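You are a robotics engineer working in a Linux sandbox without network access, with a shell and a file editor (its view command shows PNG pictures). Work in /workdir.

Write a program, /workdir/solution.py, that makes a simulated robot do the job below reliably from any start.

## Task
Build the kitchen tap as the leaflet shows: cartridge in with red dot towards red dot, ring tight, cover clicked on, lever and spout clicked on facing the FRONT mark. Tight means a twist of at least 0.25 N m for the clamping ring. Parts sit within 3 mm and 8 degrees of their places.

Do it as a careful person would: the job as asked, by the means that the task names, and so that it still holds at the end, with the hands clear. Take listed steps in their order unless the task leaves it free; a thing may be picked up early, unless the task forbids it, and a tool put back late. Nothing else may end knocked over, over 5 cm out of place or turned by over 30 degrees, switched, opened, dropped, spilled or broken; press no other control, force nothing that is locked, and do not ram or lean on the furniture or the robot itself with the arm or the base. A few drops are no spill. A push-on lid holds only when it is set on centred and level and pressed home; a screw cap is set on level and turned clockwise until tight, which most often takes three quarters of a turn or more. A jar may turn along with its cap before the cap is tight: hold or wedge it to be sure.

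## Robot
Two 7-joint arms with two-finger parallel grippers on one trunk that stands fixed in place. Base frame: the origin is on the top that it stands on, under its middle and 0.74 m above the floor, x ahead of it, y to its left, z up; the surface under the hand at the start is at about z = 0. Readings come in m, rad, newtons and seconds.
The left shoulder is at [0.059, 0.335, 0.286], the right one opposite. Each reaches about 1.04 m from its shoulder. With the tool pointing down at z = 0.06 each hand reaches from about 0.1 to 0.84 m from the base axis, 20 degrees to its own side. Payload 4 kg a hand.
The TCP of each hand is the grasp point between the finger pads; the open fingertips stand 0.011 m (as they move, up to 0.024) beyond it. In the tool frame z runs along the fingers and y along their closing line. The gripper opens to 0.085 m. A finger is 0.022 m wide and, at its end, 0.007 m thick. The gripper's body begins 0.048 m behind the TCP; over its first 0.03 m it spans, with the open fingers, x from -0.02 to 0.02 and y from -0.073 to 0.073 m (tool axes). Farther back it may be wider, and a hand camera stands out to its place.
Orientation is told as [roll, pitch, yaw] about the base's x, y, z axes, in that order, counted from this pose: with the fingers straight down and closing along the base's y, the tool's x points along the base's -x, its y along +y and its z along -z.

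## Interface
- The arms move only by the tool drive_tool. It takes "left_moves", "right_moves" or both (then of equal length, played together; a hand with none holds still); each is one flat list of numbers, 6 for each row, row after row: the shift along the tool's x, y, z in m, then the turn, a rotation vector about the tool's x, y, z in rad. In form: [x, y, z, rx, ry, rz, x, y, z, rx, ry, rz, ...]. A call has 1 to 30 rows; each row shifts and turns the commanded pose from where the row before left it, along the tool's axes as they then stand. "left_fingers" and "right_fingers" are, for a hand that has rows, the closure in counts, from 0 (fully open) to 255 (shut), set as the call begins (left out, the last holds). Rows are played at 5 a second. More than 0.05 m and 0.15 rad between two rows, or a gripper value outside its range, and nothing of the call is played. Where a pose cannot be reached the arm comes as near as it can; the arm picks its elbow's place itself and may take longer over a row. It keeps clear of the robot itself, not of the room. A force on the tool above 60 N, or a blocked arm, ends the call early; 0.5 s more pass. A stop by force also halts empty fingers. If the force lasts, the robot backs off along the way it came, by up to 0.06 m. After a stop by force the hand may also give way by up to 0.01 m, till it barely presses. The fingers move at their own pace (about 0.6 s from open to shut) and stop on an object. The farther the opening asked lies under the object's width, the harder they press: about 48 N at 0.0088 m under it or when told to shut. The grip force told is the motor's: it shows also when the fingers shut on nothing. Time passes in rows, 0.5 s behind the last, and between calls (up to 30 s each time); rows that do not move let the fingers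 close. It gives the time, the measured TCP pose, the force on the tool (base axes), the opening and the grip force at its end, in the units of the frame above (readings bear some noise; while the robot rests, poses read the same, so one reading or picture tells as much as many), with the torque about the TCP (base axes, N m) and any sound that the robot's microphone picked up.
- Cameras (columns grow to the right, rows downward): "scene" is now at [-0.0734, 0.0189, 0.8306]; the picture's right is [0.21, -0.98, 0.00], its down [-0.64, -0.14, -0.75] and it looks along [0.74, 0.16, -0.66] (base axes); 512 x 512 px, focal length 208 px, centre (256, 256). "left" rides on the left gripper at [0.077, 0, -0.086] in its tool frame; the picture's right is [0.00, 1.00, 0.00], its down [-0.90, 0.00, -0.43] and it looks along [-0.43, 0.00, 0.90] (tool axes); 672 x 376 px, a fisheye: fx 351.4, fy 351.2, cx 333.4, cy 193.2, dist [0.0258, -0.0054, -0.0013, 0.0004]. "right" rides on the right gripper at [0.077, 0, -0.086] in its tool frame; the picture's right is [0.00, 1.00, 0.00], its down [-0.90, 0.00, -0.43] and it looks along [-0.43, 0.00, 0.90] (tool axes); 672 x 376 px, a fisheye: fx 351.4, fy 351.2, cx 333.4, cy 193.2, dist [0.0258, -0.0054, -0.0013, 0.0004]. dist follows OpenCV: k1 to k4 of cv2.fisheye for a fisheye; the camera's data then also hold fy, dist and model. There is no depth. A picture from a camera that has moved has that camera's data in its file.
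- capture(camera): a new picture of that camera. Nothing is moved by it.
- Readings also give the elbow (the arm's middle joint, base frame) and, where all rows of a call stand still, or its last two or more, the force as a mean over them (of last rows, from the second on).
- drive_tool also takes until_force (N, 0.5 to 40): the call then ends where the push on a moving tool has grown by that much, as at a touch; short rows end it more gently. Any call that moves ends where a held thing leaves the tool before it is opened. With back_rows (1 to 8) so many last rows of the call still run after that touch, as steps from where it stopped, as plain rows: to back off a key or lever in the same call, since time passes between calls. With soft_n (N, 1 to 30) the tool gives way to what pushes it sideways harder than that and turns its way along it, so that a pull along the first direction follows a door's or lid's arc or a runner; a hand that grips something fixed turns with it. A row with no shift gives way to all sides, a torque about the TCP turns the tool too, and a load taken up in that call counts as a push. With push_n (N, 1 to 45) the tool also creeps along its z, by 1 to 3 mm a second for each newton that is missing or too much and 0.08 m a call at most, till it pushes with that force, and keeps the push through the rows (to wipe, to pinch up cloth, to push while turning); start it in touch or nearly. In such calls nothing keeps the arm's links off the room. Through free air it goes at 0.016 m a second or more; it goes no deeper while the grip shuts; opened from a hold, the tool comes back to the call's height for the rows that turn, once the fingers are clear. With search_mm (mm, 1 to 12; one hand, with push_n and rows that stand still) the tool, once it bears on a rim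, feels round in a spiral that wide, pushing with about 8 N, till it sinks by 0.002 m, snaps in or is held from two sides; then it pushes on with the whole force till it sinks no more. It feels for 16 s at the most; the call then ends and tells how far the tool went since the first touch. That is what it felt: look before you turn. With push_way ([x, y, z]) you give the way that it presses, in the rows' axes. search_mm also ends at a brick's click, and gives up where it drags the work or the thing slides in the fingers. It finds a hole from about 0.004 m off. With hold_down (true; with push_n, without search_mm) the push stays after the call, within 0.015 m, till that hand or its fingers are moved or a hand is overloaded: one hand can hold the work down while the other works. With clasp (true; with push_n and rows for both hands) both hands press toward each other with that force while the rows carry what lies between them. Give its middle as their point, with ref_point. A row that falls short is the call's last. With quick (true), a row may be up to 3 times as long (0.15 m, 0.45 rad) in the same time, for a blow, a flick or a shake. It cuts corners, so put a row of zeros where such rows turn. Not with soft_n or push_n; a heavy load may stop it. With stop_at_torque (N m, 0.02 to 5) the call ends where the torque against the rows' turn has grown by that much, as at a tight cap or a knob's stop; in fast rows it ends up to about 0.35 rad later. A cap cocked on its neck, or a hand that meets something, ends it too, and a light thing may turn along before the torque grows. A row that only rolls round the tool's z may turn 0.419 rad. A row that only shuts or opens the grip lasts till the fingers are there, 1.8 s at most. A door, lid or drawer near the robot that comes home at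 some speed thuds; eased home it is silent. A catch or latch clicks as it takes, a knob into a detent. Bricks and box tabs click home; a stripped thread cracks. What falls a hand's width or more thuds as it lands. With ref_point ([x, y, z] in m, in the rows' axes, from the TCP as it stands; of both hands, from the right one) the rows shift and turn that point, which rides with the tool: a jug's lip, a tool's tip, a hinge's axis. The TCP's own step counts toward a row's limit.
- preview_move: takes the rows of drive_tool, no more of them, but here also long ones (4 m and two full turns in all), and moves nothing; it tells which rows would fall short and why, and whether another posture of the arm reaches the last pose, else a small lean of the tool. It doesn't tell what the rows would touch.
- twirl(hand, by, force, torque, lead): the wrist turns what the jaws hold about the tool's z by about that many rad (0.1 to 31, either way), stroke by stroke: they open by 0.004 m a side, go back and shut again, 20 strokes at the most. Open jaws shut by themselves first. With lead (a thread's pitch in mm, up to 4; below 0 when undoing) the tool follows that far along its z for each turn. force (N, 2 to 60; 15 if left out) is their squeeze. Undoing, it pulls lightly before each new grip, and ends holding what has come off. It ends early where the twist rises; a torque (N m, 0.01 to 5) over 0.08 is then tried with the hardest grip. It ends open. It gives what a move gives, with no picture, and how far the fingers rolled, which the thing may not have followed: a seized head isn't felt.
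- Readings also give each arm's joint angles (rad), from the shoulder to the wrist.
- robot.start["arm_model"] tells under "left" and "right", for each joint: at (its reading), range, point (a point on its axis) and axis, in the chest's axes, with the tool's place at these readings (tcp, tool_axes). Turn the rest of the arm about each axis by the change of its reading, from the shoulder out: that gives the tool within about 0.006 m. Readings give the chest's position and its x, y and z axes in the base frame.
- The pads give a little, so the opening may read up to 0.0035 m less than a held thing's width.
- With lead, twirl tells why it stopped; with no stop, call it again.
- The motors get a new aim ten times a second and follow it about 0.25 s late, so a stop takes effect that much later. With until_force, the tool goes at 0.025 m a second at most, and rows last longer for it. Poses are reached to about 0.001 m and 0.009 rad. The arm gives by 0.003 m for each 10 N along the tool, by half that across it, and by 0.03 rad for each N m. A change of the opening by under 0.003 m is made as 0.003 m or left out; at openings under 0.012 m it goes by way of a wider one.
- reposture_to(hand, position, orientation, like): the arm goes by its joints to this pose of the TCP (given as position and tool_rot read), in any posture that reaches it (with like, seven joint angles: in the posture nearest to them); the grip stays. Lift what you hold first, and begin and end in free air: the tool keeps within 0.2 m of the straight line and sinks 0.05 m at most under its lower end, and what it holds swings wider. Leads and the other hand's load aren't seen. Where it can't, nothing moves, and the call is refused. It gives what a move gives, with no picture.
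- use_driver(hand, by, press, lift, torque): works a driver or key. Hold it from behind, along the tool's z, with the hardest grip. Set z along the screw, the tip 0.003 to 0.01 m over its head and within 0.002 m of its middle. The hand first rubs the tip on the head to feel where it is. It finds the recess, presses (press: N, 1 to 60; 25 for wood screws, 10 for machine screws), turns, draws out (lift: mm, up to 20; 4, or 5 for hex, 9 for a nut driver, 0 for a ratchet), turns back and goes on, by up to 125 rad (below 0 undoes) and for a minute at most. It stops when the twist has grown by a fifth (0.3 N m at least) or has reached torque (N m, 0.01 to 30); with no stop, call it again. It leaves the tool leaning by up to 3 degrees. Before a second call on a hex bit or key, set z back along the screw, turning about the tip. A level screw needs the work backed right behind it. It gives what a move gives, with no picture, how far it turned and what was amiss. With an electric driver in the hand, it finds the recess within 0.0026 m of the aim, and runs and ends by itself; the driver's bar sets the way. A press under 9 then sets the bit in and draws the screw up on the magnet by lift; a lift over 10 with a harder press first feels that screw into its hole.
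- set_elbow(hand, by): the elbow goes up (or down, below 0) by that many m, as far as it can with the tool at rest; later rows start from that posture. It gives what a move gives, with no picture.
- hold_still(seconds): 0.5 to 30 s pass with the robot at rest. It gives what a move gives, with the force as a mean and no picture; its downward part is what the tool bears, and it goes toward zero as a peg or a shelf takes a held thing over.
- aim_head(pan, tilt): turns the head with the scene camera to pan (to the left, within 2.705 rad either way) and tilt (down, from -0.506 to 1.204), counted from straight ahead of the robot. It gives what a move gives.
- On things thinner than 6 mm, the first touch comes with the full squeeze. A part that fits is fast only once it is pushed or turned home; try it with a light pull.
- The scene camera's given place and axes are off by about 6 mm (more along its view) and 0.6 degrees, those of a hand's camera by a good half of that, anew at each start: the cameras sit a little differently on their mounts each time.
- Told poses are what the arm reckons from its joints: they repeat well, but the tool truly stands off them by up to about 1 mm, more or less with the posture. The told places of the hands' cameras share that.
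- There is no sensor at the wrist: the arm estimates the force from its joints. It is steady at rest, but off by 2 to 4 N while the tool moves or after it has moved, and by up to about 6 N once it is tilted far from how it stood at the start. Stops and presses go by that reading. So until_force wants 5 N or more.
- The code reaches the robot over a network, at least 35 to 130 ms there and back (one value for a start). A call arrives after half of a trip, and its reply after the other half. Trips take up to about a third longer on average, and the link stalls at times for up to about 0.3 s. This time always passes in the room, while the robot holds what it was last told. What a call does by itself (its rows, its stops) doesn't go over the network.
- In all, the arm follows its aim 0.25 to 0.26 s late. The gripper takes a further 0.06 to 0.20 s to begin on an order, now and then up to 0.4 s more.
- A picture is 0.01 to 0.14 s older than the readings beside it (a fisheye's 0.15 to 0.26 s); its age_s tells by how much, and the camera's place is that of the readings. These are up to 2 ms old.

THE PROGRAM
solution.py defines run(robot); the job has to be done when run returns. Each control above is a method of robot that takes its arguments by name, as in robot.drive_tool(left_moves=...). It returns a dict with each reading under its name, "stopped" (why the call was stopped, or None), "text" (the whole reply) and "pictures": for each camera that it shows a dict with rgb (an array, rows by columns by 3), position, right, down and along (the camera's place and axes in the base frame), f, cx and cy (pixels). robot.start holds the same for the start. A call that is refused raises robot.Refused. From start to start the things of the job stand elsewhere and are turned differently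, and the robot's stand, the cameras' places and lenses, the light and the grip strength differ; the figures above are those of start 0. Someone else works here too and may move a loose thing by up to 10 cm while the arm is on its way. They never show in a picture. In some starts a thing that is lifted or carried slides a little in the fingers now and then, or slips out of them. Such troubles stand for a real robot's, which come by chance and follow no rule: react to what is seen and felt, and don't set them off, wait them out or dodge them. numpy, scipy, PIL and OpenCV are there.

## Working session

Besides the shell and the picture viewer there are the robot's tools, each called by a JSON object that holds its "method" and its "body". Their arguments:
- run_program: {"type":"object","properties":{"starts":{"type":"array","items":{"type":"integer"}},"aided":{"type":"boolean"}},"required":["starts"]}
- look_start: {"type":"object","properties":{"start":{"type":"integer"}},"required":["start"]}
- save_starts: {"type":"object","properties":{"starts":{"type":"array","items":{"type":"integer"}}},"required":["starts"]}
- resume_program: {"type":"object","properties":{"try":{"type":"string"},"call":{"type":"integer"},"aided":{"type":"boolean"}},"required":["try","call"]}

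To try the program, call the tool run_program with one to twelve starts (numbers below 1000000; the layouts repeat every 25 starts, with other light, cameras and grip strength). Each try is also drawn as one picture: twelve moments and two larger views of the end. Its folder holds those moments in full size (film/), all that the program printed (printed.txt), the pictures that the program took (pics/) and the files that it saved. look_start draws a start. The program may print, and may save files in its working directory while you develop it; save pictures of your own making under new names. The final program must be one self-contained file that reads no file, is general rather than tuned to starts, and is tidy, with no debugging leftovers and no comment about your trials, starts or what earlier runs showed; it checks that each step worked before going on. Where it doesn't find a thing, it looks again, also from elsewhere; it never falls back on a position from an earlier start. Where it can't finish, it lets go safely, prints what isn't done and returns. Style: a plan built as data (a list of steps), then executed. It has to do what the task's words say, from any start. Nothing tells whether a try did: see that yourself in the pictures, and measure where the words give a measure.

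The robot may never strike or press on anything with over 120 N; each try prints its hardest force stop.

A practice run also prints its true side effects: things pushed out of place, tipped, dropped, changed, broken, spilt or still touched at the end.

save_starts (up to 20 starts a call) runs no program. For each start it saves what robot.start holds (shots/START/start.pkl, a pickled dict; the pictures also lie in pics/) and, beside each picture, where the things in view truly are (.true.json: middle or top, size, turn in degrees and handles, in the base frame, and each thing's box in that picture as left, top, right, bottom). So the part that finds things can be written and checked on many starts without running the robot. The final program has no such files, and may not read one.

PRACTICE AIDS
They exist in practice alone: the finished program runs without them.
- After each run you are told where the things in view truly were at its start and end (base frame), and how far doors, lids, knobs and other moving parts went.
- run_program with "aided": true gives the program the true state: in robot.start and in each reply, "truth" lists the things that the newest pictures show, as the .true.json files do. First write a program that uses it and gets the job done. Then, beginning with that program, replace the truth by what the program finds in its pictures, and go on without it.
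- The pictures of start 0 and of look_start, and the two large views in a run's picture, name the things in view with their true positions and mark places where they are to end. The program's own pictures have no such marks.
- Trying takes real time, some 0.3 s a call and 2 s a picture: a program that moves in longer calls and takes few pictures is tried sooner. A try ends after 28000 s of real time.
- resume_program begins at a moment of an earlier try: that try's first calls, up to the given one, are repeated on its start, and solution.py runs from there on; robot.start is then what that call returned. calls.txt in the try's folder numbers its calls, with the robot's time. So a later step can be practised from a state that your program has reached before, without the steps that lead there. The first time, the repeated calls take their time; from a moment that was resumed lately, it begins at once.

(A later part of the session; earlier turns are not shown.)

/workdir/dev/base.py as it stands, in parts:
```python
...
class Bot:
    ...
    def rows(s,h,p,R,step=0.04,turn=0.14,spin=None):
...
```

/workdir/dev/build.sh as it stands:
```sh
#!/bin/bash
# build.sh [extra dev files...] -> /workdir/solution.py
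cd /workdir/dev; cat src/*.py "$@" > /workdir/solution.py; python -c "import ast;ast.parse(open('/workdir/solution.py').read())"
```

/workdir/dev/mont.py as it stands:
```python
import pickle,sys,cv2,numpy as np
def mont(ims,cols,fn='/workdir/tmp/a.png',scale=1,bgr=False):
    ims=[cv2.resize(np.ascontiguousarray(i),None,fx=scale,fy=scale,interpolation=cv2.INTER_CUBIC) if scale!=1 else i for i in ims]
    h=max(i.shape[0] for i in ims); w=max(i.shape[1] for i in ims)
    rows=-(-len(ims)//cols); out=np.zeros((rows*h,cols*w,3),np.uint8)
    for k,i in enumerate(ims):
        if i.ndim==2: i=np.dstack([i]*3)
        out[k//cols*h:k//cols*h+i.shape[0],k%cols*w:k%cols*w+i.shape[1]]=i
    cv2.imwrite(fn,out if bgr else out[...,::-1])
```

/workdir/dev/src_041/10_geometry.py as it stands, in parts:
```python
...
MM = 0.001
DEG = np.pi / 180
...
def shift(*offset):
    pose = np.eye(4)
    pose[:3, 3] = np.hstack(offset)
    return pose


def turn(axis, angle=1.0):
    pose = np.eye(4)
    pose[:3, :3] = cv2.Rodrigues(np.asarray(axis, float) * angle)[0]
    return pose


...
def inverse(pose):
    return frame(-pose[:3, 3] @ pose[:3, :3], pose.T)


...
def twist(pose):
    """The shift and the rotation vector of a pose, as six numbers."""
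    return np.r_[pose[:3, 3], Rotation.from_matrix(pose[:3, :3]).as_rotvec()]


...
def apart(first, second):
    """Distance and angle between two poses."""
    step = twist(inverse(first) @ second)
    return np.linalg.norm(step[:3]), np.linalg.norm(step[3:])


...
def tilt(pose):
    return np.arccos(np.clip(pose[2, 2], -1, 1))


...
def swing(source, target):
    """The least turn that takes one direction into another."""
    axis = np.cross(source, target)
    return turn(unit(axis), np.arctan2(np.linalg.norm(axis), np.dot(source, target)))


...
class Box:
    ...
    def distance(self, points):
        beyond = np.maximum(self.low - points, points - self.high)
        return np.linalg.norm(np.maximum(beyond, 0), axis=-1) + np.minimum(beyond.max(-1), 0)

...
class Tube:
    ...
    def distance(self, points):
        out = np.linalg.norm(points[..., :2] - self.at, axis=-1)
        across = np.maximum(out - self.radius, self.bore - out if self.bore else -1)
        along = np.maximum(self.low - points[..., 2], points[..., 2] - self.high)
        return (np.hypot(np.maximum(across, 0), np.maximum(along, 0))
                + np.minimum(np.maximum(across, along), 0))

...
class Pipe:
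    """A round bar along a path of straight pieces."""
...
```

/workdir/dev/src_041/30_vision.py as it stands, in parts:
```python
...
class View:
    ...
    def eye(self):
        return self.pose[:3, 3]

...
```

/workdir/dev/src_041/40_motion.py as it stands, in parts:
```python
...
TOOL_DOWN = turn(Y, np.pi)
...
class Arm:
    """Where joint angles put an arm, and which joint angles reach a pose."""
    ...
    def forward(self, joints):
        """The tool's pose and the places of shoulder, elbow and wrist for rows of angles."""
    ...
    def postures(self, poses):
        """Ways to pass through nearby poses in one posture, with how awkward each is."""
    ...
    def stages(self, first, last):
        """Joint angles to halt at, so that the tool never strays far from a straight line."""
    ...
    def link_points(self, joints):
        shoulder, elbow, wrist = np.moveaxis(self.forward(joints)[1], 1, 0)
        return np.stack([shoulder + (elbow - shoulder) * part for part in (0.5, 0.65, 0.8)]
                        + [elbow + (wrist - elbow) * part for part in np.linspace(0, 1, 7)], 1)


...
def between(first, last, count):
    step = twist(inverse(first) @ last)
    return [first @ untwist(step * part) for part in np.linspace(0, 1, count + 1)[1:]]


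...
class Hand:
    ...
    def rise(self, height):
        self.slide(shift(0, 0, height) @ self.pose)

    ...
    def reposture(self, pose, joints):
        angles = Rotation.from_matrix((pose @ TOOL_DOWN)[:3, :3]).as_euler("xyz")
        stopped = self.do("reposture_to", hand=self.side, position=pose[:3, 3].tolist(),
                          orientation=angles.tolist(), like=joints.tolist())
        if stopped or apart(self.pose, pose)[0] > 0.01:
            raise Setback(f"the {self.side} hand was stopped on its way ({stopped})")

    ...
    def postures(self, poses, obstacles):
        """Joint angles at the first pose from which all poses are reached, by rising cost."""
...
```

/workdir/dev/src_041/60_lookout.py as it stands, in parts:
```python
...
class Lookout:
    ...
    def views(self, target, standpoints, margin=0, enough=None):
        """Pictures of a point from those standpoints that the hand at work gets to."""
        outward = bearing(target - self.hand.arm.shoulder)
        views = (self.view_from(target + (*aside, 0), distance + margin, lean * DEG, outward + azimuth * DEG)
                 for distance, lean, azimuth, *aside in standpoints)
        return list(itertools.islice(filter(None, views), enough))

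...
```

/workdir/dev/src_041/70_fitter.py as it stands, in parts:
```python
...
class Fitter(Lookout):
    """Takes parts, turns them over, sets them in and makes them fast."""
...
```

```bash
cd /workdir && cat dev/mkresume.py; grep -n "c1[56][0-9]\]" runs/041_start300/log.txt | cut -c1-150 | head; sed -n 150,166p runs/041_start300/calls.txt; cat dev/lib.py
```

```text
# mkresume.py run call first_step [extra.py]: builds solution.py that carries on from a logged state
exec(open('/workdir/dev/lib.py').read())
import base64,os
r,call,k=sys.argv[1],int(sys.argv[2]),int(sys.argv[3])
V=[d for d in pickle.load(open(run_dir(r)+'/views.pkl','rb')) if d['call']<=call]
A=pickle.load(open(run_dir(r)+'/views.pkl','rb'))
cams={d['side']:(d['mount'].tolist(),d['balance'].tolist()) for d in A}
nxt=[d for d in A if d['call']>call][:1] or V[-1:]
places={**{k:v.tolist() for k,v in V[-1]['places'].items()}}
am=pickle.load(open('/workdir/shots/0/start.pkl','rb'))['arm_model']
st=dict(cams=cams,places=places,side=V[-1]['side'],am=json.loads(json.dumps(am,default=lambda a:np.asarray(a).tolist())),k=k)
open('/workdir/dev/_resume.py','w').write(f'''
_S={st!r}
def _stock(self):
    T={{t.name:t for t in PARTS+[slab,leaflet]+BOARDS}}
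    self.bench.places={{T[k]:np.array(v) for k,v in _S['places'].items()}}
    for p in PARTS[:_S['k']]: self.bench.fitted.append(p); self.bench.places[p]=self.bench.seat(p)
    for h in self.hands:
        h.camera.mount=np.array(_S['cams'][h.side][0]); h.camera.balance=np.float32(_S['cams'][h.side][1]); h.camera.calibrated=True
        if h.side==_S['side']: self.hand=h
Fitter.take_stock=_stock
del PLAN[:_S['k']]
del PLAN[{int(os.environ.get("STEPS",5))}:]
_run2=run
class _R:
    def __init__(s,robot):
        s.robot=robot; r=robot.hold_still(seconds=.5)
        s.start=dict(r,arm_model=_S['am'],pictures={{c:robot.capture(camera=c)['pictures'][c] for c in('left','right')}})
    def __getattr__(s,n): return getattr(s.robot,n)
def run(robot): _run2(_R(robot))
''')
os.system('/workdir/dev/build.sh log.py _resume.py '+' '.join(sys.argv[4:]))
39:[383s c161] took clamping ring right gap 46.0 lean 30 hover-fit [-0.5 0.1 -0.1 -0.0 0.1 0.0] 1 holds
40:[390s c164]   refused reposture_to was refused: it found no way there; nothing moved [ 0.572 -0.183  0.17 ] [-0.42  0.7  -0.27  2.05  1.58 -0.81 -0
41:[395s c165]   refused reposture_to was refused: it found no way there; nothing moved [ 0.572 -0.183  0.23 ] [-0.46  0.56 -0.32  2.02  1.72 -0.82 -0
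42:[401s c167]   refused reposture_to was refused: it found no way there; nothing moved [ 0.572 -0.183  0.3  ] [-0.52  0.43 -0.39  1.94  1.89 -0.86 -0
43:[401s c167]   refused reposture_to was refused: it found no way there; nothing moved [ 0.575 -0.168  0.38 ] [ 0.3   0.37 -0.39  1.33  0.64  1.31  1
44:[401s c167]   reach failed right 1 options set_down
45:[401s c167]   refused reposture_to was refused: it found no way there; nothing moved [ 0.585 -0.185  0.102] [-0.19  1.11 -0.    1.22  2.25 -1.5  -0
46:[401s c167]   refused reposture_to was refused: it found no way there; nothing moved [ 0.585 -0.185  0.17 ] [-0.19  1.   -0.    1.22  2.25 -1.57 -0
47:[401s c167]   refused reposture_to was refused: it found no way there; nothing moved [ 0.585 -0.185  0.23 ] [-0.19  0.91 -0.    1.18  2.25 -1.65 -0
48:[401s c167]   refused reposture_to was refused: it found no way there; nothing moved [ 0.585 -0.185  0.3  ] [-0.19  0.83  0.    1.11  2.23 -1.74 -1
150 371.7 s drive_tool
151 372.9 s hold_still
152 373.7 s drive_tool
153 374.8 s hold_still
154 375.6 s drive_tool
155 376.8 s hold_still
156 377.6 s drive_tool
157 378.7 s hold_still
158 379.6 s drive_tool
159 381.3 s drive_tool
160 382.6 s hold_still
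161 382.7 s capture
162 384.4 s drive_tool
163 386.1 s reposture_to
164 390.1 s reposture_to
165 394.8 s reposture_to
166 396.3 s reposture_to
import sys,glob,pickle,json,time; sys.path.insert(0,'/workdir/dev')
for _f in sorted(glob.glob('/workdir/dev/src/*.py')): exec(compile(open(_f).read(),_f,'exec'))
from mont import mont
np.set_printoptions(precision=2,suppress=True,linewidth=170)
def overlay(view,bodies,centre=None,half=60,scale=4,others=True,spacing=3):
    im=np.asarray(view.picture['rgb'])
    if centre is None: x0=y0=0; crop=im
    else:
        u=view.project(np.asarray(centre,float)); x0=int(np.clip(u[0]-half,0,im.shape[1]-2*half)); y0=int(np.clip(u[1]-half,0,im.shape[0]-2*half)); crop=im[y0:y0+2*half,x0:x0+2*half]
    out=cv2.resize(np.ascontiguousarray(crop),None,fx=scale,fy=scale,interpolation=cv2.INTER_CUBIC)
    for k,b in enumerate(bodies):
        L=Sight([view],[o for o in bodies if o is not b] if others else []).outline(view,b,spacing)
        for p in view.project(L[:,:3]):
            cv2.circle(out,(int(((p[0]-x0+.5)*scale-.5)*16),int(((p[1]-y0+.5)*scale-.5)*16)),int(16*max(.6,scale/4)),[(0,255,0),(255,0,255),(0,255,255),(255,0,0)][k%4],-1,cv2.LINE_AA,4)
    return out
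def tpose(t,name):
    x=t[name]; c=np.array(x['centre']); a=x['yaw']*DEG; P=shift(c)@turn(Z,a)
    off={'tap slab':(0,0,-.047),'tap cartridge':(0,0,-.0335),'clamping ring':(0,0,-.007),'tap cover':(0,0,-.009),'tap lever':(0,.0385,-.0115),'tap spout':(0,.062,-.072)}.get(name)
    if off is None: off=(0,0,-c[2])
    if name in('tap spout','tap lever'): P=P@turn(X,x['tilt']*DEG)
    return P@shift(off)
def pstr(P): 
    return f"({P[0,3]*1e3:.1f},{P[1,3]*1e3:.1f},{P[2,3]*1e3:.1f}) yaw {heading(P)/DEG:.1f} tilt {tilt(P)/DEG:.1f}"
def layout(n): return {x['name']:x for x in json.load(open(f'/workdir/shots/{n%25}/pics/000_scene.true.json'))['things']}
def load17(n,h):
    S=pickle.load(open(f'/workdir/runs/017_start{n}/shots.pkl','rb')); m,b,P=pickle.load(open('/workdir/tmp/cal17.pkl','rb'))[n,h]
    cam=Camera(m,b,True); V={}
    for s in S:
        if s['cam']==h: V.setdefault(s['tag'],[]).append(View(s['pic'],cam,[gripper(s['gap']).at(s['tool'])]))
    return V,P
NAMES={'cartridge':'tap cartridge','clamping ring':'clamping ring','cover':'tap cover','lever':'tap lever','spout':'tap spout','slab':'tap slab'}
THING={t.name:t for t in PARTS+[slab,leaflet]+BOARDS}
def run_dir(r): return sorted(glob.glob(f'/workdir/runs/{r}*'))[0]
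def views_of(r):
    out=pickle.load(open(run_dir(r)+'/views.pkl','rb'))
    for d in out: d['view']=View(d['pic'],Camera(d['mount'],d['balance'],True),[gripper(d['gap']).at(d['tool'])])
    return out
def bench_of(d):
    b=Bench(); b.places={THING[k]:v for k,v in d['places'].items()}; return b
def w6(P): v=twist(P); return '['+' '.join(f'{x:5.1f}' for x in np.r_[v[:3]/MM,v[3:]/DEG])+']'
def tagged(r):
    out={}; tag='stock'
    for d in pickle.load(open(run_dir(r)+'/views.pkl','rb')):
        if 'tag' in d: tag=d['tag']; continue
        d['view']=View(d['pic'],Camera(d['mount'],d['balance'],True),[gripper(d['gap']).at(d['tool'])]); out.setdefault(tag,[]).append(d)
    return out
def scored(sight,view,body,centre=None,half=110,scale=3):
    centre=body.middle if centre is None else centre
    im=np.asarray(view.picture['rgb']); u=view.project(np.asarray(centre,float)); x0=int(np.clip(u[0]-half,0,im.shape[1]-2*half)); y0=int(np.clip(u[1]-half,0,im.shape[0]-2*half))
    out=cv2.resize(np.ascontiguousarray(im[y0:y0+2*half,x0:x0+2*half]),None,fx=scale,fy=scale,interpolation=cv2.INTER_CUBIC)
    L=sight.outline(view,body)
    if len(L):
        _,o,c=view.trace(L,2); s=c*np.exp(-(o/1.1)**2)
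        for p,v in zip(view.project(L[:,:3]),s): cv2.circle(out,(int(((p[0]-x0+.5)*scale-.5)*16),int(((p[1]-y0+.5)*scale-.5)*16)),20,(0,255,0) if v>.35 else (0,0,255),-1,cv2.LINE_AA,4)
    return out
```

```bash
cd /workdir && cat > dev/e10.py <<'EOF'

def run(robot):
    import pickle
    f=Fitter(robot); h=f.hands[1]; h.rise(.3); rng=np.random.default_rng(0); out=[]
    while len(out)<170:
        P=shift(rng.uniform(.5,.65),rng.uniform(-.35,-.15),rng.uniform(.36,.46))@turn(Z,rng.uniform(0,6.3))@turn(Y,rng.uniform(0,62)*DEG)@TOOL_DOWN@turn(Z,rng.uniform(0,6.3))
        J,aw=h.arm.postures([P])
        if not len(aw): continue
        q=J[0][np.argmin(aw+rng.uniform(0,1.5,len(aw)))]; q0=h.joints
        if len(h.arm.stages(q0,q))>1 or h.arm.link_points(np.linspace(q0,q,9))[...,2].min()<.36: continue
        try: h.reposture(P,q); r=True
        except Unreachable: r=False
        out.append((q0,q,r,h.joints,h.gap))
        pickle.dump(out,open('rp.pkl','wb'))
    print(sum(o[2] for o in out),len(out),h.gap)
EOF
OMP_NUM_THREADS=1 python dev/mkresume.py 041_start300 162 1 && python - <<'EOF'
s=open('/workdir/dev/_resume.py').read()
import os
os.system('/workdir/dev/build.sh e10.py _resume.py')
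EOF
```

```text
(no output)
```

{"method": "resume_program", "body": {"try": "041_start300", "call": 162, "aided": true}}

```text
start 300: the program ran to its end; ended at 1145 s after 174 calls; force stops 0; side effects: mixtap ring is still touched; picture: runs/043_start300/film.png
truly, at the start (base frame, m): tap slab middle [0.54, 0.009, 0.047], turned 6.0 degrees; tap cartridge middle [0.568, -0.271, 0.052], turned 80.0 degrees; clamping ring middle [0.586, -0.174, 0.016], turned -144.0 degrees; tap cover middle [0.477, -0.212, 0.018], turned 80.0 degrees; tap lever middle [0.496, 0.161, 0.011], turned 26.0 degrees; tap spout middle [0.505, 0.335, 0.08], turned 90.0 degrees; tap leaflet middle [0.249, -0.057, 0.133], turned 88.0 degrees; valve parts board middle [0.521, -0.22, 0.009], turned 80.0 degrees; spout parts board middle [0.51, 0.29, 0.018], turned 90.0 degrees
truly, at the end (base frame, m): tap slab middle [0.54, 0.009, 0.047], turned 6.0 degrees; tap cartridge middle [0.589, 0.034, 0.088], turned 6.0 degrees; clamping ring middle [0.652, -0.255, 0.409], turned 162.0 degrees; tap cover middle [0.477, -0.212, 0.018], turned 80.0 degrees; tap lever middle [0.496, 0.161, 0.011], turned 26.0 degrees; tap spout middle [0.505, 0.335, 0.08], turned 90.0 degrees; valve parts board middle [0.521, -0.22, 0.009], turned 80.0 degrees
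150 170 0.0456
```

```bash
cd /workdir && cat > tmp/rf3.py <<'EOF'
exec(open('/workdir/dev/lib.py').read())
S=pickle.load(open('/workdir/shots/0/start.pkl','rb')); A=Arm(S,'right')
D=pickle.load(open('/workdir/runs/043_start300/rp.pkl','rb')); rows=[]
for q0,q,ok,got,gap in D:
    J=np.linspace(q0,q,21); P=A.forward(J)[0]; up=P[:,2,:3]; ang=lambda a,b:np.degrees(np.arccos(np.clip(a@b,-1,1)))
    a=ang(up,up[0]); b=ang(up,up[-1]); lean=np.array([tilt(x@TOOL_DOWN)/DEG for x in P])
    dev=max(apart(x,y)[1]/DEG for x,y in zip(P[1:],between(P[0],P[-1],20)))
    rows.append((ok,a.max(),a[-1],a.max()-a[-1],(a+b).max()-a[-1],np.minimum(a,b).max(),lean.max(),lean.max()-max(lean[0],lean[-1]),dev,apart(P[0],P[-1])[1]/DEG,np.abs(J[:,5]).min(),np.abs(q-q0).max(),np.abs(got-q).max()))
R=np.array(rows); names='ok upmax upend upover ellipse minab leanmax leanover dev turn q6min dq got'.split()
for i,n in enumerate(names[1:],1): print(n,'ok',np.percentile(R[R[:,0]==1,i],[0,10,50,90,100]),'refused',np.percentile(R[R[:,0]==0,i],[0,10,50,90,100]))
print(names)
for r,d in zip(R,D):
    if not r[0]: print(r[1:].round(1),d[0],d[1])
print('flips ok')
for r,d in zip(R,D):
    if r[0] and r[10]<.2: print(r[1:].round(1),d[0],d[1])
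EOF
OMP_NUM_THREADS=1 python tmp/rf3.py | cut -c1-220
```

```text
upmax ok [  0.75   9.21  30.85  64.08 102.01] refused [29.68 35.94 53.85 69.24 79.69]
upend ok [  0.59   9.    30.53  62.79 102.01] refused [29.68 32.09 53.85 69.24 79.69]
upover ok [ 0.    0.    0.    1.16 12.24] refused [0.   0.   0.   4.24 6.56]
ellipse ok [ 0.    0.21  3.68 16.42 42.57] refused [ 5.17  6.52 19.53 38.85 48.18]
minab ok [ 0.75  4.94 17.43 33.31 54.98] refused [16.69 22.03 34.54 51.85 55.8 ]
leanmax ok [ 2.49 10.13 31.56 57.54 68.79] refused [30.15 32.48 48.17 60.44 64.43]
leanover ok [ 0.    0.    0.    0.05 14.1 ] refused [0.   0.   0.   0.95 7.42]
dev ok [ 0.29  1.24  4.67 16.24 43.31] refused [  4.96   8.42  16.37 176.95 179.19]
turn ok [  7.4   29.38  76.15 127.71 166.01] refused [ 33.88  85.44 145.4  171.23 175.25]
q6min ok [0.52 1.01 1.53 1.81 1.9 ] refused [0.52 0.97 1.31 1.75 1.78]
dq ok [0.36 0.63 1.35 2.36 2.77] refused [1.36 1.52 2.15 2.6  2.68]
got ok [0.   0.01 0.02 0.06 0.1 ] refused [1.36 1.52 2.15 2.6  2.68]
['ok', 'upmax', 'upend', 'upover', 'ellipse', 'minab', 'leanmax', 'leanover', 'dev', 'turn', 'q6min', 'dq', 'got']
[ 40.   33.4   6.6  40.9  36.4  32.6   0.  179.2 170.8   1.4   2.4   2.4] [ 0.24  0.38 -0.48  1.29  0.67  1.36  1.84] [-0.48  0.59 -0.55  1.07 -0.27  1.47 -0.51]
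[ 36.1  32.1   3.9  17.   22.3  31.6   0.  178.4 175.1   1.6   2.6   2.6] [ 0.15  0.58 -0.87  1.2   0.98  1.63  0.47] [-0.29  0.54 -0.8   0.85  0.39  1.84 -2.13]
[ 72.1  72.1   0.   34.3  51.8  55.3   0.  175.  170.5   1.2   2.5   2.5] [-0.85  0.45 -1.42  1.55  0.64  1.2  -1.62] [-0.36  0.62 -1.68  1.81  1.5   1.88  0.85]
[ 47.7  47.7   0.   18.5  31.8  36.7   0.    8.5 148.5   1.2   2.1   2.1] [-0.5   0.42 -0.61  1.25  0.12  1.25 -1.42] [0.64 0.75 0.22 0.66 0.5  1.85 0.72]
[ 62.3  62.3   0.   21.7  34.8  34.4   0.8  24.1 134.    1.2   2.4   2.4] [ 1.9  -0.53  1.17  1.82  0.91  1.22  1.44] [-0.47  0.57 -0.52  0.87 -0.3   1.63  0.19]
[ 68.9  68.9   0.   23.1  44.6  60.7   0.   14.7 140.7   1.4   1.8   1.8] [-0.42  0.45 -0.96  1.21  0.47  1.43 -0.56] [-0.59  0.86 -0.66  1.   -0.46  1.91 -2.32]
[37.6 31.7  5.8 31.7 30.8 37.6  1.9 27.4 33.9  1.   2.1  2.1] [-0.05  0.53 -0.25  0.75 -0.01  1.93 -0.01] [ 2.09 -0.57  1.43  1.59  0.37  1.03 -0.62]
[29.7 29.7  0.   5.2 16.7 30.2  0.   5.  85.5  1.8  1.4  1.4] [-0.16  0.58 -0.27  0.83  0.11  1.77  0.95] [-0.1   0.77  0.    0.65 -0.51  1.92 -0.46]
[ 52.3  52.3   0.   21.7  33.5  57.5   0.   18.  161.6   1.8   2.3   2.3] [-0.46  0.61 -1.03  1.08  0.58  1.78  1.61] [-0.63  0.91 -0.63  0.77 -0.5   1.8  -0.71]
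[ 56.8  56.8   0.   16.8  34.8  60.4   0.   12.4 135.2   1.2   1.6   1.6] [-0.21  0.51 -0.83  0.94  0.38  1.88  2.05] [-0.79  0.73 -1.    1.18 -0.43  1.19  0.41]
[48.1 48.1  0.   6.6 26.7 46.2  0.   7.5 85.3  1.6  1.4  1.4] [-0.3   0.6  -0.7   0.98  0.33  1.64 -1.04] [-0.34  0.93 -0.82  0.71 -0.16  1.92 -2.41]
[ 68.4  64.3   4.1  48.2  55.8  56.2   0.5 176.8 164.    0.5   2.1   2.1] [ 1.27 -0.39  0.72  2.23  1.24  0.52 -0.27] [-0.3   0.56 -0.54  0.96  0.01  1.51 -2.36]
[ 36.2  36.2   0.   22.8  24.5  47.3   0.   18.2 155.9   1.7   2.4   2.4] [-0.28  0.67 -0.89  0.87  0.31  1.81 -1.28] [ 0.11  0.54 -0.61  1.33  1.04  1.74  1.09]
[ 60.5  60.5   0.   11.4  34.2  58.8   0.   12.3 142.3   0.6   2.1   2.1] [-0.48  0.62 -0.83  0.96  0.19  1.69  0.3 ] [-1.33  0.68 -1.5   1.69 -0.1   0.62 -1.81]
[ 56.8  56.5   0.3  17.8  36.2  58.3   0.   10.7 137.9   1.    1.5   1.5] [-1.19  0.61 -1.23  1.71 -0.5   1.01  0.07] [-0.09  0.64 -0.73  0.83  0.41  1.82  1.59]
[ 37.7  36.8   0.9  10.8  22.9  40.    0.   10.4 112.5   1.6   2.1   2.1] [0.64 0.68 0.66 0.91 0.26 1.93 2.  ] [ 0.24  0.36 -0.    1.15 -0.06  1.64 -0.14]
[ 55.4  55.4   0.   19.5  35.7  52.2   0.    9.5 169.1   1.7   2.2   2.2] [-0.17  0.62 -0.99  1.03  0.5   1.66  0.28] [-0.17  0.61 -0.    1.04 -0.87  1.79 -1.88]
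[ 79.7  79.7   0.   38.6  52.1  64.4   7.4  30.1 168.5   1.    2.7   2.7] [ 1.9  -0.6   1.    2.23  1.57  1.01 -0.2 ] [-0.79  0.63 -1.38  1.2   0.31  1.41 -1.71]
[ 62.2  61.3   0.9  19.6  39.4  49.    0.   12.4 139.3   1.    2.2   2.2] [-0.88  0.55 -1.26  1.45 -0.23  1.02  0.26] [-0.76  0.43 -1.06  1.26  0.27  1.46  2.5 ]
[ 34.9  34.9   0.    5.7  19.5  34.7   0.  174.5 175.3   1.7   2.6   2.6] [-0.1   0.46 -0.94  1.23  0.97  1.69  1.3 ] [ 0.33  0.7   0.44  0.62 -0.28  1.87 -1.3 ]
flips ok
```

```bash
cd /workdir && cat > tmp/rf4.py <<'EOF'
exec(open('/workdir/dev/lib.py').read())
S=pickle.load(open('/workdir/shots/0/start.pkl','rb')); A=Arm(S,'right'); print(A.low,A.high)
D=pickle.load(open('/workdir/runs/043_start300/rp.pkl','rb')); rows=[]
ang=lambda a,b:np.degrees(np.arccos(np.clip((a*b).sum(-1),-1,1)))
for q0,q,ok,got,gap in D:
    J=np.linspace(q0,q,21); P=A.forward(J)[0]; C=np.array([P[0],*between(P[0],P[-1],20)]); C[:,:3,3]=np.linspace(P[0,:3,3],P[-1,:3,3],21)
    lean=ang(P[:,:3,2],-Z); lc=ang(C[:,:3,2],-Z); s=np.linspace(0,1,21)
    zs=np.array([ (turn(twist(swing(P[0,:3,2],P[-1,:3,2]))[3:]*t))[:3,:3]@P[0,:3,2] for t in s])
    us=np.array([ (turn(twist(swing(P[0,2,:3],P[-1,2,:3]))[3:]*t))[:3,:3]@P[0,2,:3] for t in s])
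    line=Pipe(0,(P[[0,-1],:3,3]+[[0],[1e-6]])/MM)
    # point 0.1 ahead / behind
    rows.append((ok,ang(P[:,:3,2],C[:,:3,2]).max(),ang(P[:,2,:3],C[:,2,:3]).max(),ang(P[:,:3,2],zs).max(),ang(P[:,2,:3],us).max(),np.abs(lean-lc).max(),np.abs(lean-np.linspace(lean[0],lean[-1],21)).max(),
      line.distance(P[:,:3,3]).max()*1e3,(P[[0,-1],2,3].min()-P[:,2,3].min())*1e3,(P[:,2,3].max()-P[[0,-1],2,3].max())*1e3,ang(P[:,:3,2],P[0,:3,2]).max(),lean[0],lean[-1],np.abs(q-q0)[6],np.linalg.norm(P[:,:3,3]-C[:,:3,3],axis=1).max()*1e3,q[5],q0[5]))
R=np.array(rows); names='ok zdev updev zswing upswing leandev leanlin off sink rise zturn lean0 lean1 dq7 offt q6 q60'.split()
for i,n in enumerate(names[1:],1): print(n,'ok',np.percentile(R[R[:,0]==1,i],[0,10,50,90,100]),'refused',np.percentile(R[R[:,0]==0,i],[0,10,50,90,100]))
print(names[1:])
for r,d in zip(R,D):
    if not r[0]: print(r[1:].round(1))
print()
for r,d in zip(R,D):
    if r[0] and r[12]>30 and r[13]>1.3: print(r[1:].round(1))
EOF
OMP_NUM_THREADS=1 python tmp/rf4.py | cut -c1-220
```

```text
[-3.05 -2.2  -3.05  0.03 -3.05 -2.04 -3.05] [3.05 2.2  3.05 2.53 3.05 2.04 3.05]
zdev ok [ 0.12  1.08  4.36 16.13 43.22] refused [ 4.89  8.16 16.07 29.59 50.19]
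updev ok [ 0.16  1.05  4.   14.08 38.08] refused [ 4.44  7.18 13.79 51.6  76.25]
zswing ok [ 0.    0.75  3.29 11.86 45.82] refused [ 0.24  1.05  8.5  26.89 39.7 ]
upswing ok [ 0.44  1.59  7.18 21.37 44.57] refused [ 9.47 13.6  26.27 42.87 50.6 ]
leandev ok [ 0.12  0.46  2.45  8.25 28.57] refused [ 0.24  3.09  7.09 19.6  35.11]
leanlin ok [ 0.04  0.53  4.17 15.14 39.01] refused [ 0.55  0.72  4.83 19.05 24.2 ]
off ok [  1.1    3.94  15.64  55.06 154.85] refused [  6.77  15.47  35.12 125.99 159.1 ]
sink ok [ 0.    0.    3.74 22.13 34.38] refused [ 0.    0.   21.06 30.94 32.32]
rise ok [  0.     0.     0.     0.   129.03] refused [  0.     0.     0.    69.19 135.75]
zturn ok [ 2.6   6.93 27.84 50.68 73.66] refused [27.69 34.21 45.92 62.07 67.26]
lean0 ok [ 0.2   3.18 17.58 49.09 59.45] refused [ 2.47  3.58 19.63 55.81 58.26]
lean1 ok [ 0.    3.04 17.45 49.52 59.4 ] refused [ 1.    1.83 34.61 58.99 60.73]
dq7 ok [0.   0.18 1.01 2.32 2.74] refused [0.61 1.35 2.13 2.48 2.6 ]
offt ok [  1.16   5.84  19.53  59.02 171.47] refused [  7.22  18.8   43.7  130.09 161.16]
q6 ok [0.57 1.15 1.69 1.89 1.92] refused [0.62 1.17 1.77 1.91 1.92]
q60 ok [0.52 1.14 1.69 1.88 1.93] refused [0.52 1.01 1.63 1.89 1.93]
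['zdev', 'updev', 'zswing', 'upswing', 'leandev', 'leanlin', 'off', 'sink', 'rise', 'zturn', 'lean0', 'lean1', 'dq7', 'offt', 'q6', 'q60']
[35.2 49.  12.  33.7 35.1 24.2 43.3 30.9  0.  50.6 29.8 32.6  2.4 43.5  1.5  1.4]
[20.2 34.4  5.4 20.1  6.9  1.4 15.2  0.   0.  31.  31.6  1.5  2.6 16.2  1.8  1.6]
[29.  74.6 10.8 42.2 17.5  8.7 33.4 17.8  0.  40.1 21.2 55.3  2.5 47.   1.9  1.2]
[ 8.3  7.7  8.5 24.   6.6 16.4 37.5 23.4  0.  43.3 18.  36.7  2.1 52.4  1.9  1.2]
[ 24.1  23.3  25.   32.6  18.7  20.7 129.9   0.   65.4  40.2  30.1  33.5   1.3 130.    1.6   1.2]
[14.2 11.4  8.2 32.5  6.5 15.  28.1 24.2  0.  67.3 14.4 60.7  1.8 43.8  1.9  1.4]
[ 27.   27.1  26.4  27.9  11.1   9.6 159.1   0.  135.7  38.7   8.3  35.7   0.6 161.2   1.    1.9]
[ 4.9  4.4  0.8  9.5  0.2  0.8  6.8  0.1  0.  27.7  2.5 30.2  1.4  7.2  1.9  1.8]
[18.  15.3  8.  28.8  9.   4.5 33.8 21.3  0.  62.   5.5 57.5  2.3 42.2  1.8  1.8]
[11.4 12.3  8.5 25.9  6.2  3.6 51.2 32.3  0.  62.9  3.6 60.4  1.6 53.8  1.2  1.9]
[ 7.4  6.3  0.2 13.7  1.   0.7 15.5 13.3  0.  44.3  3.2 46.2  1.4 19.1  1.9  1.6]
[50.2 76.3 31.  49.1 14.8 10.5 75.7  9.4 63.7 47.5 55.7 18.4  2.1 76.2  1.5  0.5]
[18.2 17.6  4.8 25.6 12.2 12.9 34.5 28.9  0.  58.1 11.2 47.3  2.4 35.3  1.7  1.8]
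[12.2 11.2  5.4 22.5  7.2  0.6 33.  16.2  0.  50.6 14.9 58.8  2.1 35.7  0.6  1.7]
[ 8.5 10.6 10.9 26.   3.3  2.3 35.7 31.   0.  59.  58.3  1.9  1.5 36.9  1.8  1. ]
[10.4  9.6  1.1 16.6  4.9  5.2 27.8 20.8  0.  42.6 40.   3.6  2.1 32.2  1.6  1.9]
[ 9.2  7.3 13.4 26.5  5.3  2.3 44.1 22.5  0.  49.8  3.8 52.2  2.2 60.1  1.8  1.7]
[ 29.   30.1  39.7  50.6  27.4  18.9 125.6  29.6 103.2  48.9  57.   27.4   1.5 130.9   1.4   1. ]
[12.2 11.9  1.2 28.8  4.   0.6 17.9  4.7  0.  38.6 49.  12.7  2.2 19.7  1.5  1. ]
[28.3 27.8 13.4 12.6  9.7  4.1 57.1 21.9  0.  34.6 34.7  1.   2.6 58.6  1.9  1.7]

[ 8.1  9.   3.9 18.6  2.3  5.1 51.4 26.6  0.  41.6 12.5 50.2  1.3 52.1  0.6  1.5]
[ 42.3  36.1  45.8  38.4  27.8  39.  134.5   6.9  62.1  73.7  35.4  59.3   1.5 144.    0.8   1.8]
[15.7 13.4  4.9 23.8  4.8  3.6 37.1 33.   0.  60.   7.  58.6  1.5 41.1  1.9  1.9]
[13.3 12.5  2.4 21.1  4.6 10.1 32.1 28.4  0.  50.9  6.  44.9  1.7 32.5  1.8  1.8]
[ 1.4  1.1  0.2 30.8  0.6  0.2  1.5  0.   0.   3.1 38.7 35.6  2.7  1.7  1.5  1.5]
[13.5 12.9  1.  21.3  3.8  7.2 18.3  0.   0.  36.3  5.8 31.8  2.5 18.6  1.9  1.8]
[10.9 10.4  8.5 11.7  8.3  7.9 30.2  8.   0.  36.7 13.5 48.4  1.5 44.4  1.2  1.3]
[ 2.7  3.3  3.  12.9  2.   1.7 32.5  0.   0.  17.7 29.1 46.8  1.5 32.5  0.6  1.2]
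[ 6.1  6.3  1.4 25.3  6.1  1.   6.4  0.   0.  16.2 58.1 59.4  2.3  6.5  1.9  1.8]
[ 3.2  3.7  2.5 13.8  3.2  2.3  8.6  0.   0.   6.  59.5 55.2  1.6 14.6  1.6  1.9]
[ 4.8  3.1  1.3 34.7  2.3  0.1  7.3  0.   0.  15.  58.3 43.9  2.3  7.6  1.2  1. ]
[ 3.5  2.9  2.9 13.6  2.   1.5 15.4  5.8  0.  27.1 15.9 40.   2.  26.7  1.9  1.8]
[11.6 10.6  6.2 14.9  2.5  1.9 17.8 10.7  0.  35.5  3.8 38.5  1.9 17.9  1.5  1.7]
[ 34.6  28.4  35.5  29.1  17.4  14.1 138.5   0.   98.2  67.1  12.5  57.3   1.3 143.8   1.    1.7]
[ 2.9  2.7  0.3 14.7  2.6  0.4  2.7  0.   0.   9.4 57.  52.8  2.1  3.3  0.9  1. ]
[ 4.9  4.8  9.1 19.5  4.1 19.  42.1 33.8  0.  49.1 19.2 38.   1.4 49.1  1.6  1.4]
[ 5.8  5.6  1.  12.8  5.4  1.7 14.3  0.   0.  29.5 42.7 34.7  1.4 19.6  1.7  1. ]
[ 9.2  9.1  3.9  6.1  8.2  5.1 18.8  2.   0.  24.5 29.5 41.5  2.2 19.2  1.2  1.1]
[15.4 12.9  6.  20.1  4.   4.7 28.3 17.6  0.  48.7  3.5 47.3  1.9 30.4  1.5  1.9]
[10.5 10.2  2.8 13.8  5.7  3.8  8.9  5.7  0.  34.3  9.6 37.9  1.9 13.6  1.9  1.7]
```

```bash
cd /workdir && cat > tmp/rf5.py <<'EOF'
exec(open('/workdir/dev/lib.py').read())
S=pickle.load(open('/workdir/shots/0/start.pkl','rb')); A=Arm(S,'right')
D=pickle.load(open('/workdir/runs/043_start300/rp.pkl','rb')); rows=[]
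V=[d for d in pickle.load(open('/workdir/runs/041_start300/views.pkl','rb')) if d['call']==161][0]; up=V['tool'][2,:3]; print(up)
ang=lambda a,b:np.degrees(np.arccos(np.clip((a*b).sum(-1),-1,1)))
def track(q0,P0,P1,n=40):
    q=q0.copy(); worst=9; smin=9
    C=np.array(between(P0,P1,n)); C[:,:3,3]=np.linspace(P0[:3,3],P1[:3,3],n+1)[1:]
    for G in C:
        for _ in range(2):
            F=A.forward(np.vstack([q,q+np.eye(7)*1e-4]))[0]; Jm=np.array([twist(inverse(F[0])@H) for H in F[1:]]).T/1e-4
            q=q+np.linalg.pinv(Jm,1e-3)@twist(inverse(F[0])@G)
        worst=min(worst,np.minimum(q-A.low,A.high-q).min())
    return worst,q
for q0,q,ok,got,gap in D:
    J=np.linspace(q0,q,21); P=A.forward(J)[0]
    t=ang(P[:,:3,:3]@up,Z); ax=P[:,:3,:3]@up; w,qe=track(q0,P[0],P[-1])
    rows.append((ok,t[0],t[-1],t.max(),t.max()-max(t[0],t[-1]),t[-1]-t[0],ang(ax,ax[0]).max(),w,np.abs(qe-q).max(),np.abs(got-q).max()))
R=np.array(rows); names='ok t0 t1 tmax over dt axturn room miss got'.split()
for i,n in enumerate(names[1:],1): print(n,'ok',np.percentile(R[R[:,0]==1,i],[0,10,50,90,100]),'refused',np.percentile(R[R[:,0]==0,i],[0,10,50,90,100]))
print(names[1:])
for r,d in zip(R,D):
    if not r[0]: print(r[1:].round(2))
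print()
for r,d in zip(R,D):
    if r[0] and r[7]<.08: print(r[1:].round(2))
EOF
OMP_NUM_THREADS=1 python tmp/rf5.py | cut -c1-220
```

```text
[-0.5  -0.01 -0.87]
t0 ok [ 0.02 21.77 33.91 62.97 89.21] refused [ 0.02 17.68 30.78 68.49 75.92]
t1 ok [ 7.76 22.25 34.05 63.16 89.16] refused [12.73 18.13 30.47 53.5  78.87]
tmax ok [21.19 31.29 44.21 73.76 89.43] refused [27.81 30.35 43.54 79.23 85.16]
over ok [ 0.    0.    0.    1.18 16.92] refused [ 0.    0.    3.22  9.44 16.96]
dt ok [-59.53 -28.48   0.23  31.19  61.3 ] refused [-63.19 -44.7   -0.01  31.28  47.06]
axturn ok [ 3.1  16.52 38.62 66.49 94.45] refused [12.67 17.84 40.37 86.93 94.03]
room ok [-0.12  0.11  0.23  0.51  0.84] refused [-2.76 -2.11 -0.07  0.33  0.36]
miss ok [0.01 0.08 0.47 1.31 3.28] refused [0.01 0.19 0.95 5.95 5.99]
got ok [0.   0.01 0.02 0.06 0.1 ] refused [1.36 1.52 2.15 2.6  2.68]
['t0', 't1', 'tmax', 'over', 'dt', 'axturn', 'room', 'miss', 'got']
[ 0.02 33.49 40.04  6.55 33.48 40.13 -2.38  5.95  2.36]
[27.68 29.02 42.22 13.2   1.34 48.73 -0.78  5.97  2.6 ]
[ 43.86  28.41  51.     7.14 -15.45  29.22  -2.08   5.99   2.47]
[30.26 24.49 38.67  8.41 -5.77 18.21 -0.05  0.82  2.14]
[21.28 52.32 52.32  0.   31.04 33.81  0.36  2.88  2.37]
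[44.19 53.07 53.07  0.    8.88 94.03 -0.18  0.01  1.76]
[27.86 57.4  65.38  7.98 29.55 38.49  0.14  2.35  2.15]
[31.3  22.3  33.56  2.27 -9.   12.67  0.01  0.16  1.41]
[27.26 38.02 44.86  6.84 10.75 37.85 -2.76  5.4   2.32]
[31.81 78.87 78.87  0.   47.06 86.68 -0.04  0.25  1.64]
[28.71 38.79 38.79  0.   10.08 65.79 -0.05  0.2   1.36]
[ 75.92  12.73  82.45   6.53 -63.19  89.18  -0.3    5.71   2.09]
[18.79 17.42 27.81  9.02 -1.37 14.54 -0.34  0.35  2.37]
[38.05 32.08 42.22  4.17 -5.97 21.98  0.33  0.86  2.11]
[ 63.45  30.61  65.39   1.94 -32.84  62.49   0.08   0.44   1.53]
[25.27 28.88 28.88  0.    3.61 53.95 -0.1   1.04  2.14]
[33.73 31.03 33.73  0.   -2.7  40.61 -0.27  0.82  2.15]
[ 68.2   18.21  85.16  16.96 -49.99  61.64   0.33   3.17   2.68]
[ 71.03  26.92  71.49   0.46 -44.11  70.83   0.33   0.56   2.24]
[ 7.7  30.32 30.51  0.19 22.63 27.95 -1.44  5.79  2.59]

[ 33.12  18.08  33.12   0.   -15.03  43.79  -0.01   0.01   0.02]
[18.22 27.74 28.77  1.03  9.52 46.85  0.02  0.54  0.01]
[32.92 73.78 73.78  0.   40.86 52.86  0.06  0.26  0.03]
[ 44.19  28.11  44.19   0.   -16.08  22.26   0.08   0.74   0.01]
[ 46.66  31.68  46.66   0.   -14.99  33.02   0.07   0.72   0.01]
[ 62.96  31.21  62.96   0.   -31.75  76.82   0.     1.36   0.01]
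[ 60.3   31.7   60.3    0.   -28.6   75.74  -0.12   2.96   0.01]
[25.29 28.68 29.75  1.07  3.38 45.4   0.02  0.93  0.02]
[32.38 25.24 32.38  0.   -7.15 55.3  -0.1   1.22  0.07]
[25.27 35.17 35.17  0.    9.9  50.15 -0.07  0.72  0.03]
```

```bash
cd /workdir && cat > tmp/rf6.py <<'EOF'
exec(open('/workdir/dev/lib.py').read())
S=pickle.load(open('/workdir/shots/0/start.pkl','rb')); A=Arm(S,'right')
D=[d for d in pickle.load(open('/workdir/runs/043_start300/rp.pkl','rb')) if d[2]]
L=[l.split() for l in open('/workdir/runs/043_start300/calls.txt') if l[0].isdigit()]
T=np.array([float(l[1]) for l in L]); names=[l[3] for l in L]; print(len(D),len(L),names[160:170])
dt=np.diff(T)[-len(D):]
rows=[]
for (q0,q,ok,got,gap),t in zip(D,dt):
    P=A.forward(np.array([q0,q]))[0]; d,a=apart(*P); rows.append((t,np.abs(q-q0).max(),np.abs(q-q0)[:6].max(),np.linalg.norm(q-q0),d,a))
R=np.array(rows); print(np.corrcoef(R.T)[0])
for r in R[np.argsort(R[:,0])][::4]: print(r)
EOF
OMP_NUM_THREADS=1 python tmp/rf6.py | cut -c1-220
```

```text
150 316 ['capture', 'drive_tool', 'hold_still', 'capture', 'capture', 'drive_tool', 'reposture_to', 'reposture_to', 'reposture_to', 'reposture_to']
[1.   0.98 0.39 0.92 0.   0.77]
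[1.8  0.36 0.36 0.48 0.12 0.46]
[2.1  0.52 0.52 0.82 0.05 0.52]
[2.3  0.49 0.26 0.6  0.1  0.69]
[2.4  0.55 0.55 0.78 0.11 0.6 ]
[2.5  0.57 0.21 0.66 0.08 0.39]
[2.7  0.69 0.69 0.93 0.07 0.55]
[2.8  0.78 0.78 1.11 0.01 0.26]
[3.   0.8  0.8  1.25 0.11 1.04]
[3.2  0.85 0.85 1.02 0.1  0.69]
[3.4  0.87 0.71 1.56 0.07 0.91]
[3.5  0.87 0.87 1.8  0.07 0.66]
[3.6  1.06 1.06 1.6  0.1  0.84]
[3.7  0.97 0.71 1.36 0.09 0.9 ]
[3.8  0.92 0.92 1.43 0.08 1.65]
[3.9  1.01 0.52 1.34 0.07 1.6 ]
[4.   0.99 0.99 1.72 0.08 1.68]
[4.2  1.23 1.23 2.03 0.06 1.66]
[4.4  0.76 0.64 1.48 0.05 1.24]
[4.6  1.35 0.34 1.44 0.09 1.4 ]
[4.8  1.4  1.4  2.62 0.14 1.61]
[5.   1.31 1.05 2.33 0.06 1.84]
[5.2  1.45 0.56 1.68 0.18 1.33]
[5.4  1.38 1.19 1.91 0.09 2.16]
[5.4  1.6  0.36 1.7  0.1  1.33]
[5.5  1.65 0.3  1.71 0.07 1.46]
[5.6  1.66 0.32 1.7  0.12 1.77]
[6.   1.81 1.81 3.06 0.1  1.45]
[6.4  1.93 0.33 2.04 0.09 1.75]
[6.4  1.96 1.01 2.31 0.05 1.79]
[7.   2.16 0.75 2.46 0.14 1.84]
[7.3  2.24 0.75 2.38 0.07 1.67]
[7.5  2.35 0.88 2.77 0.12 2.11]
[7.6  2.35 1.1  2.75 0.07 2.82]
[7.9  2.48 0.66 2.72 0.04 2.19]
[8.6  2.64 0.82 2.88 0.14 2.46]
[8.7  2.74 0.42 2.79 0.05 2.9 ]
[8.9  2.28 2.28 4.19 0.04 1.34]
[9.3  2.63 2.63 3.96 0.12 0.85]
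```

```bash
cd /workdir && cat >> tmp/rf6.py <<'EOF'
print('----')
ang=lambda a,b:np.degrees(np.arccos(np.clip((a*b).sum(-1),-1,1)))
out=[]
for (q0,q,ok,got,gap),t in zip(D,dt):
    P=A.forward(np.linspace(q0,got,21))[0]; C=np.array([P[0],*between(P[0],P[-1],20)])
    out.append((t-.75-2.9*np.abs(got-q0).max(),np.abs(got-q0).max(),max(apart(x,y)[1] for x,y in zip(P,C))/DEG,max(apart(x,y)[0] for x,y in zip(P,C))*1e3,ang(P[:,2,:3],P[0,2,:3]).max(),np.abs(got-q0).argmax()+1))
O=np.array(out)
for o in O[np.argsort(-O[:,2])][:60]: print(o.round(1))
print(np.percentile(O[:,0],[0,10,50,90,100]))
EOF
OMP_NUM_THREADS=1 python tmp/rf6.py | sed -n '/----/,$p'; cat runs/042_start300/calls.txt
```

```text
----
[  1.6   2.3  43.2 171.   65.3   1. ]
[  2.6   2.   42.9 138.6  70.    5. ]
[  1.2   2.   35.1 143.2  65.5   1. ]
[ 2.1  2.  29.9 51.9 40.   1. ]
[  1.1   2.6  28.6 114.1  32.5   3. ]
[  1.4   2.5  27.2 134.5  42.5   1. ]
[  0.    2.8  26.9 122.6  67.1   1. ]
[  1.7   2.5  23.9 146.3  73.6   1. ]
[  0.    1.8  22.3 155.4  56.5   5. ]
[  1.2   1.8  20.7 151.8  22.    3. ]
[ 0.2  2.7 20.3 27.4 34.1  7. ]
[ 0.5  1.5 18.5 78.2 36.7  3. ]
[ 0.3  2.6 18.  23.3 45.5  7. ]
[ 0.1  2.7 18.  35.  38.2  7. ]
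[-0.   2.7 17.7 29.2 26.9  7. ]
[-0.   2.5 16.1 21.4 48.1  7. ]
[ 0.7  1.5 15.8 44.3 31.   7. ]
[ 0.9  1.5 15.6 40.8 65.7  7. ]
[ 0.1  1.9 15.1 26.3 44.3  7. ]
[ 0.   2.2 15.  26.8 41.   7. ]
[ 0.1  2.7 13.5 23.2 28.   7. ]
[  1.7   1.7  13.5 122.2  33.3   1. ]
[ 0.2  2.5 13.5 18.5 30.9  7. ]
[ 0.6  1.7 13.3 31.9 43.7  7. ]
[ 0.   2.1 12.3 22.5 62.7  7. ]
[ 0.1  1.8 11.5 17.7 35.3  7. ]
[-0.4  1.7 11.3 58.  11.1  3. ]
[ 0.1  2.5 11.3 14.5 26.5  7. ]
[ 0.1  1.6 10.9 28.3 40.9  7. ]
[-0.   1.4 10.9 60.6 48.4  1. ]
[ 0.4  1.5 10.9 44.6 35.3  7. ]
[ 0.1  1.9 10.5 13.7 30.7  7. ]
[-0.   1.3 10.2 80.4 49.3  3. ]
[ 0.   2.3 10.1 25.1 17.6  7. ]
[ 1.4  0.8  9.9 49.1 44.2  7. ]
[ 0.8  1.3  9.7 72.5 47.8  4. ]
[-0.2  1.2  9.5 33.1 50.7  3. ]
[ 0.   2.7  9.5  6.9 23.1  7. ]
[ 0.1  2.2  9.2 19.3 36.5  7. ]
[-0.2  1.3  9.  46.4 32.5  3. ]
[ 0.6  1.3  8.9 54.1 59.8  7. ]
[-0.1  1.2  8.7 53.8 51.9  3. ]
[ 0.8  0.8  8.4 37.1 54.7  7. ]
[-0.2  1.   8.3 34.5 32.3  3. ]
[ 0.3  1.   8.1 30.1 29.6  7. ]
[-0.1  1.   8.1 39.1 53.5  5. ]
[-0.4  1.4  7.5 44.5 28.1  3. ]
[ 0.1  0.9  7.5 34.6 51.4  5. ]
[-0.1  1.   7.4 30.2 24.6  3. ]
[-0.   1.4  7.2 15.1 26.3  7. ]
[ 0.3  0.8  7.2 43.3 33.6  6. ]
[-0.2  1.1  7.2 22.8 15.8  3. ]
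[ 0.1  2.2  7.1 18.6 18.4  7. ]
[ 0.4  1.1  6.8 53.1 86.3  5. ]
[ 0.   1.   6.8 41.6 60.1  5. ]
[ 0.1  2.3  6.7  3.4 29.2  7. ]
[0.  2.2 6.7 7.8 9.2 7. ]
[ 0.2  1.6  6.4 24.8 60.8  7. ]
[ 0.5  1.4  6.3 26.  63.9  7. ]
[  0.1   2.3   6.3   6.3 102.    7. ]
[-0.44 -0.13  0.06  0.69  2.61]
1 1.6 s drive_tool
2 3.2 s drive_tool
3 9.1 s reposture_to
4 14.8 s reposture_to
5 20.4 s reposture_to
6 25.9 s reposture_to
7 31.4 s reposture_to
8 36.1 s reposture_to
9 40.9 s reposture_to
10 45.9 s reposture_to
11 48.8 s reposture_to
12 53.7 s reposture_to
13 59.2 s reposture_to
14 64.7 s reposture_to
15 66.0 s reposture_to
16 70.9 s reposture_to
17 72.7 s reposture_to
18 77.6 s reposture_to
19 83.1 s reposture_to
20 88.0 s reposture_to
21 90.8 s reposture_to
22 96.4 s reposture_to
```

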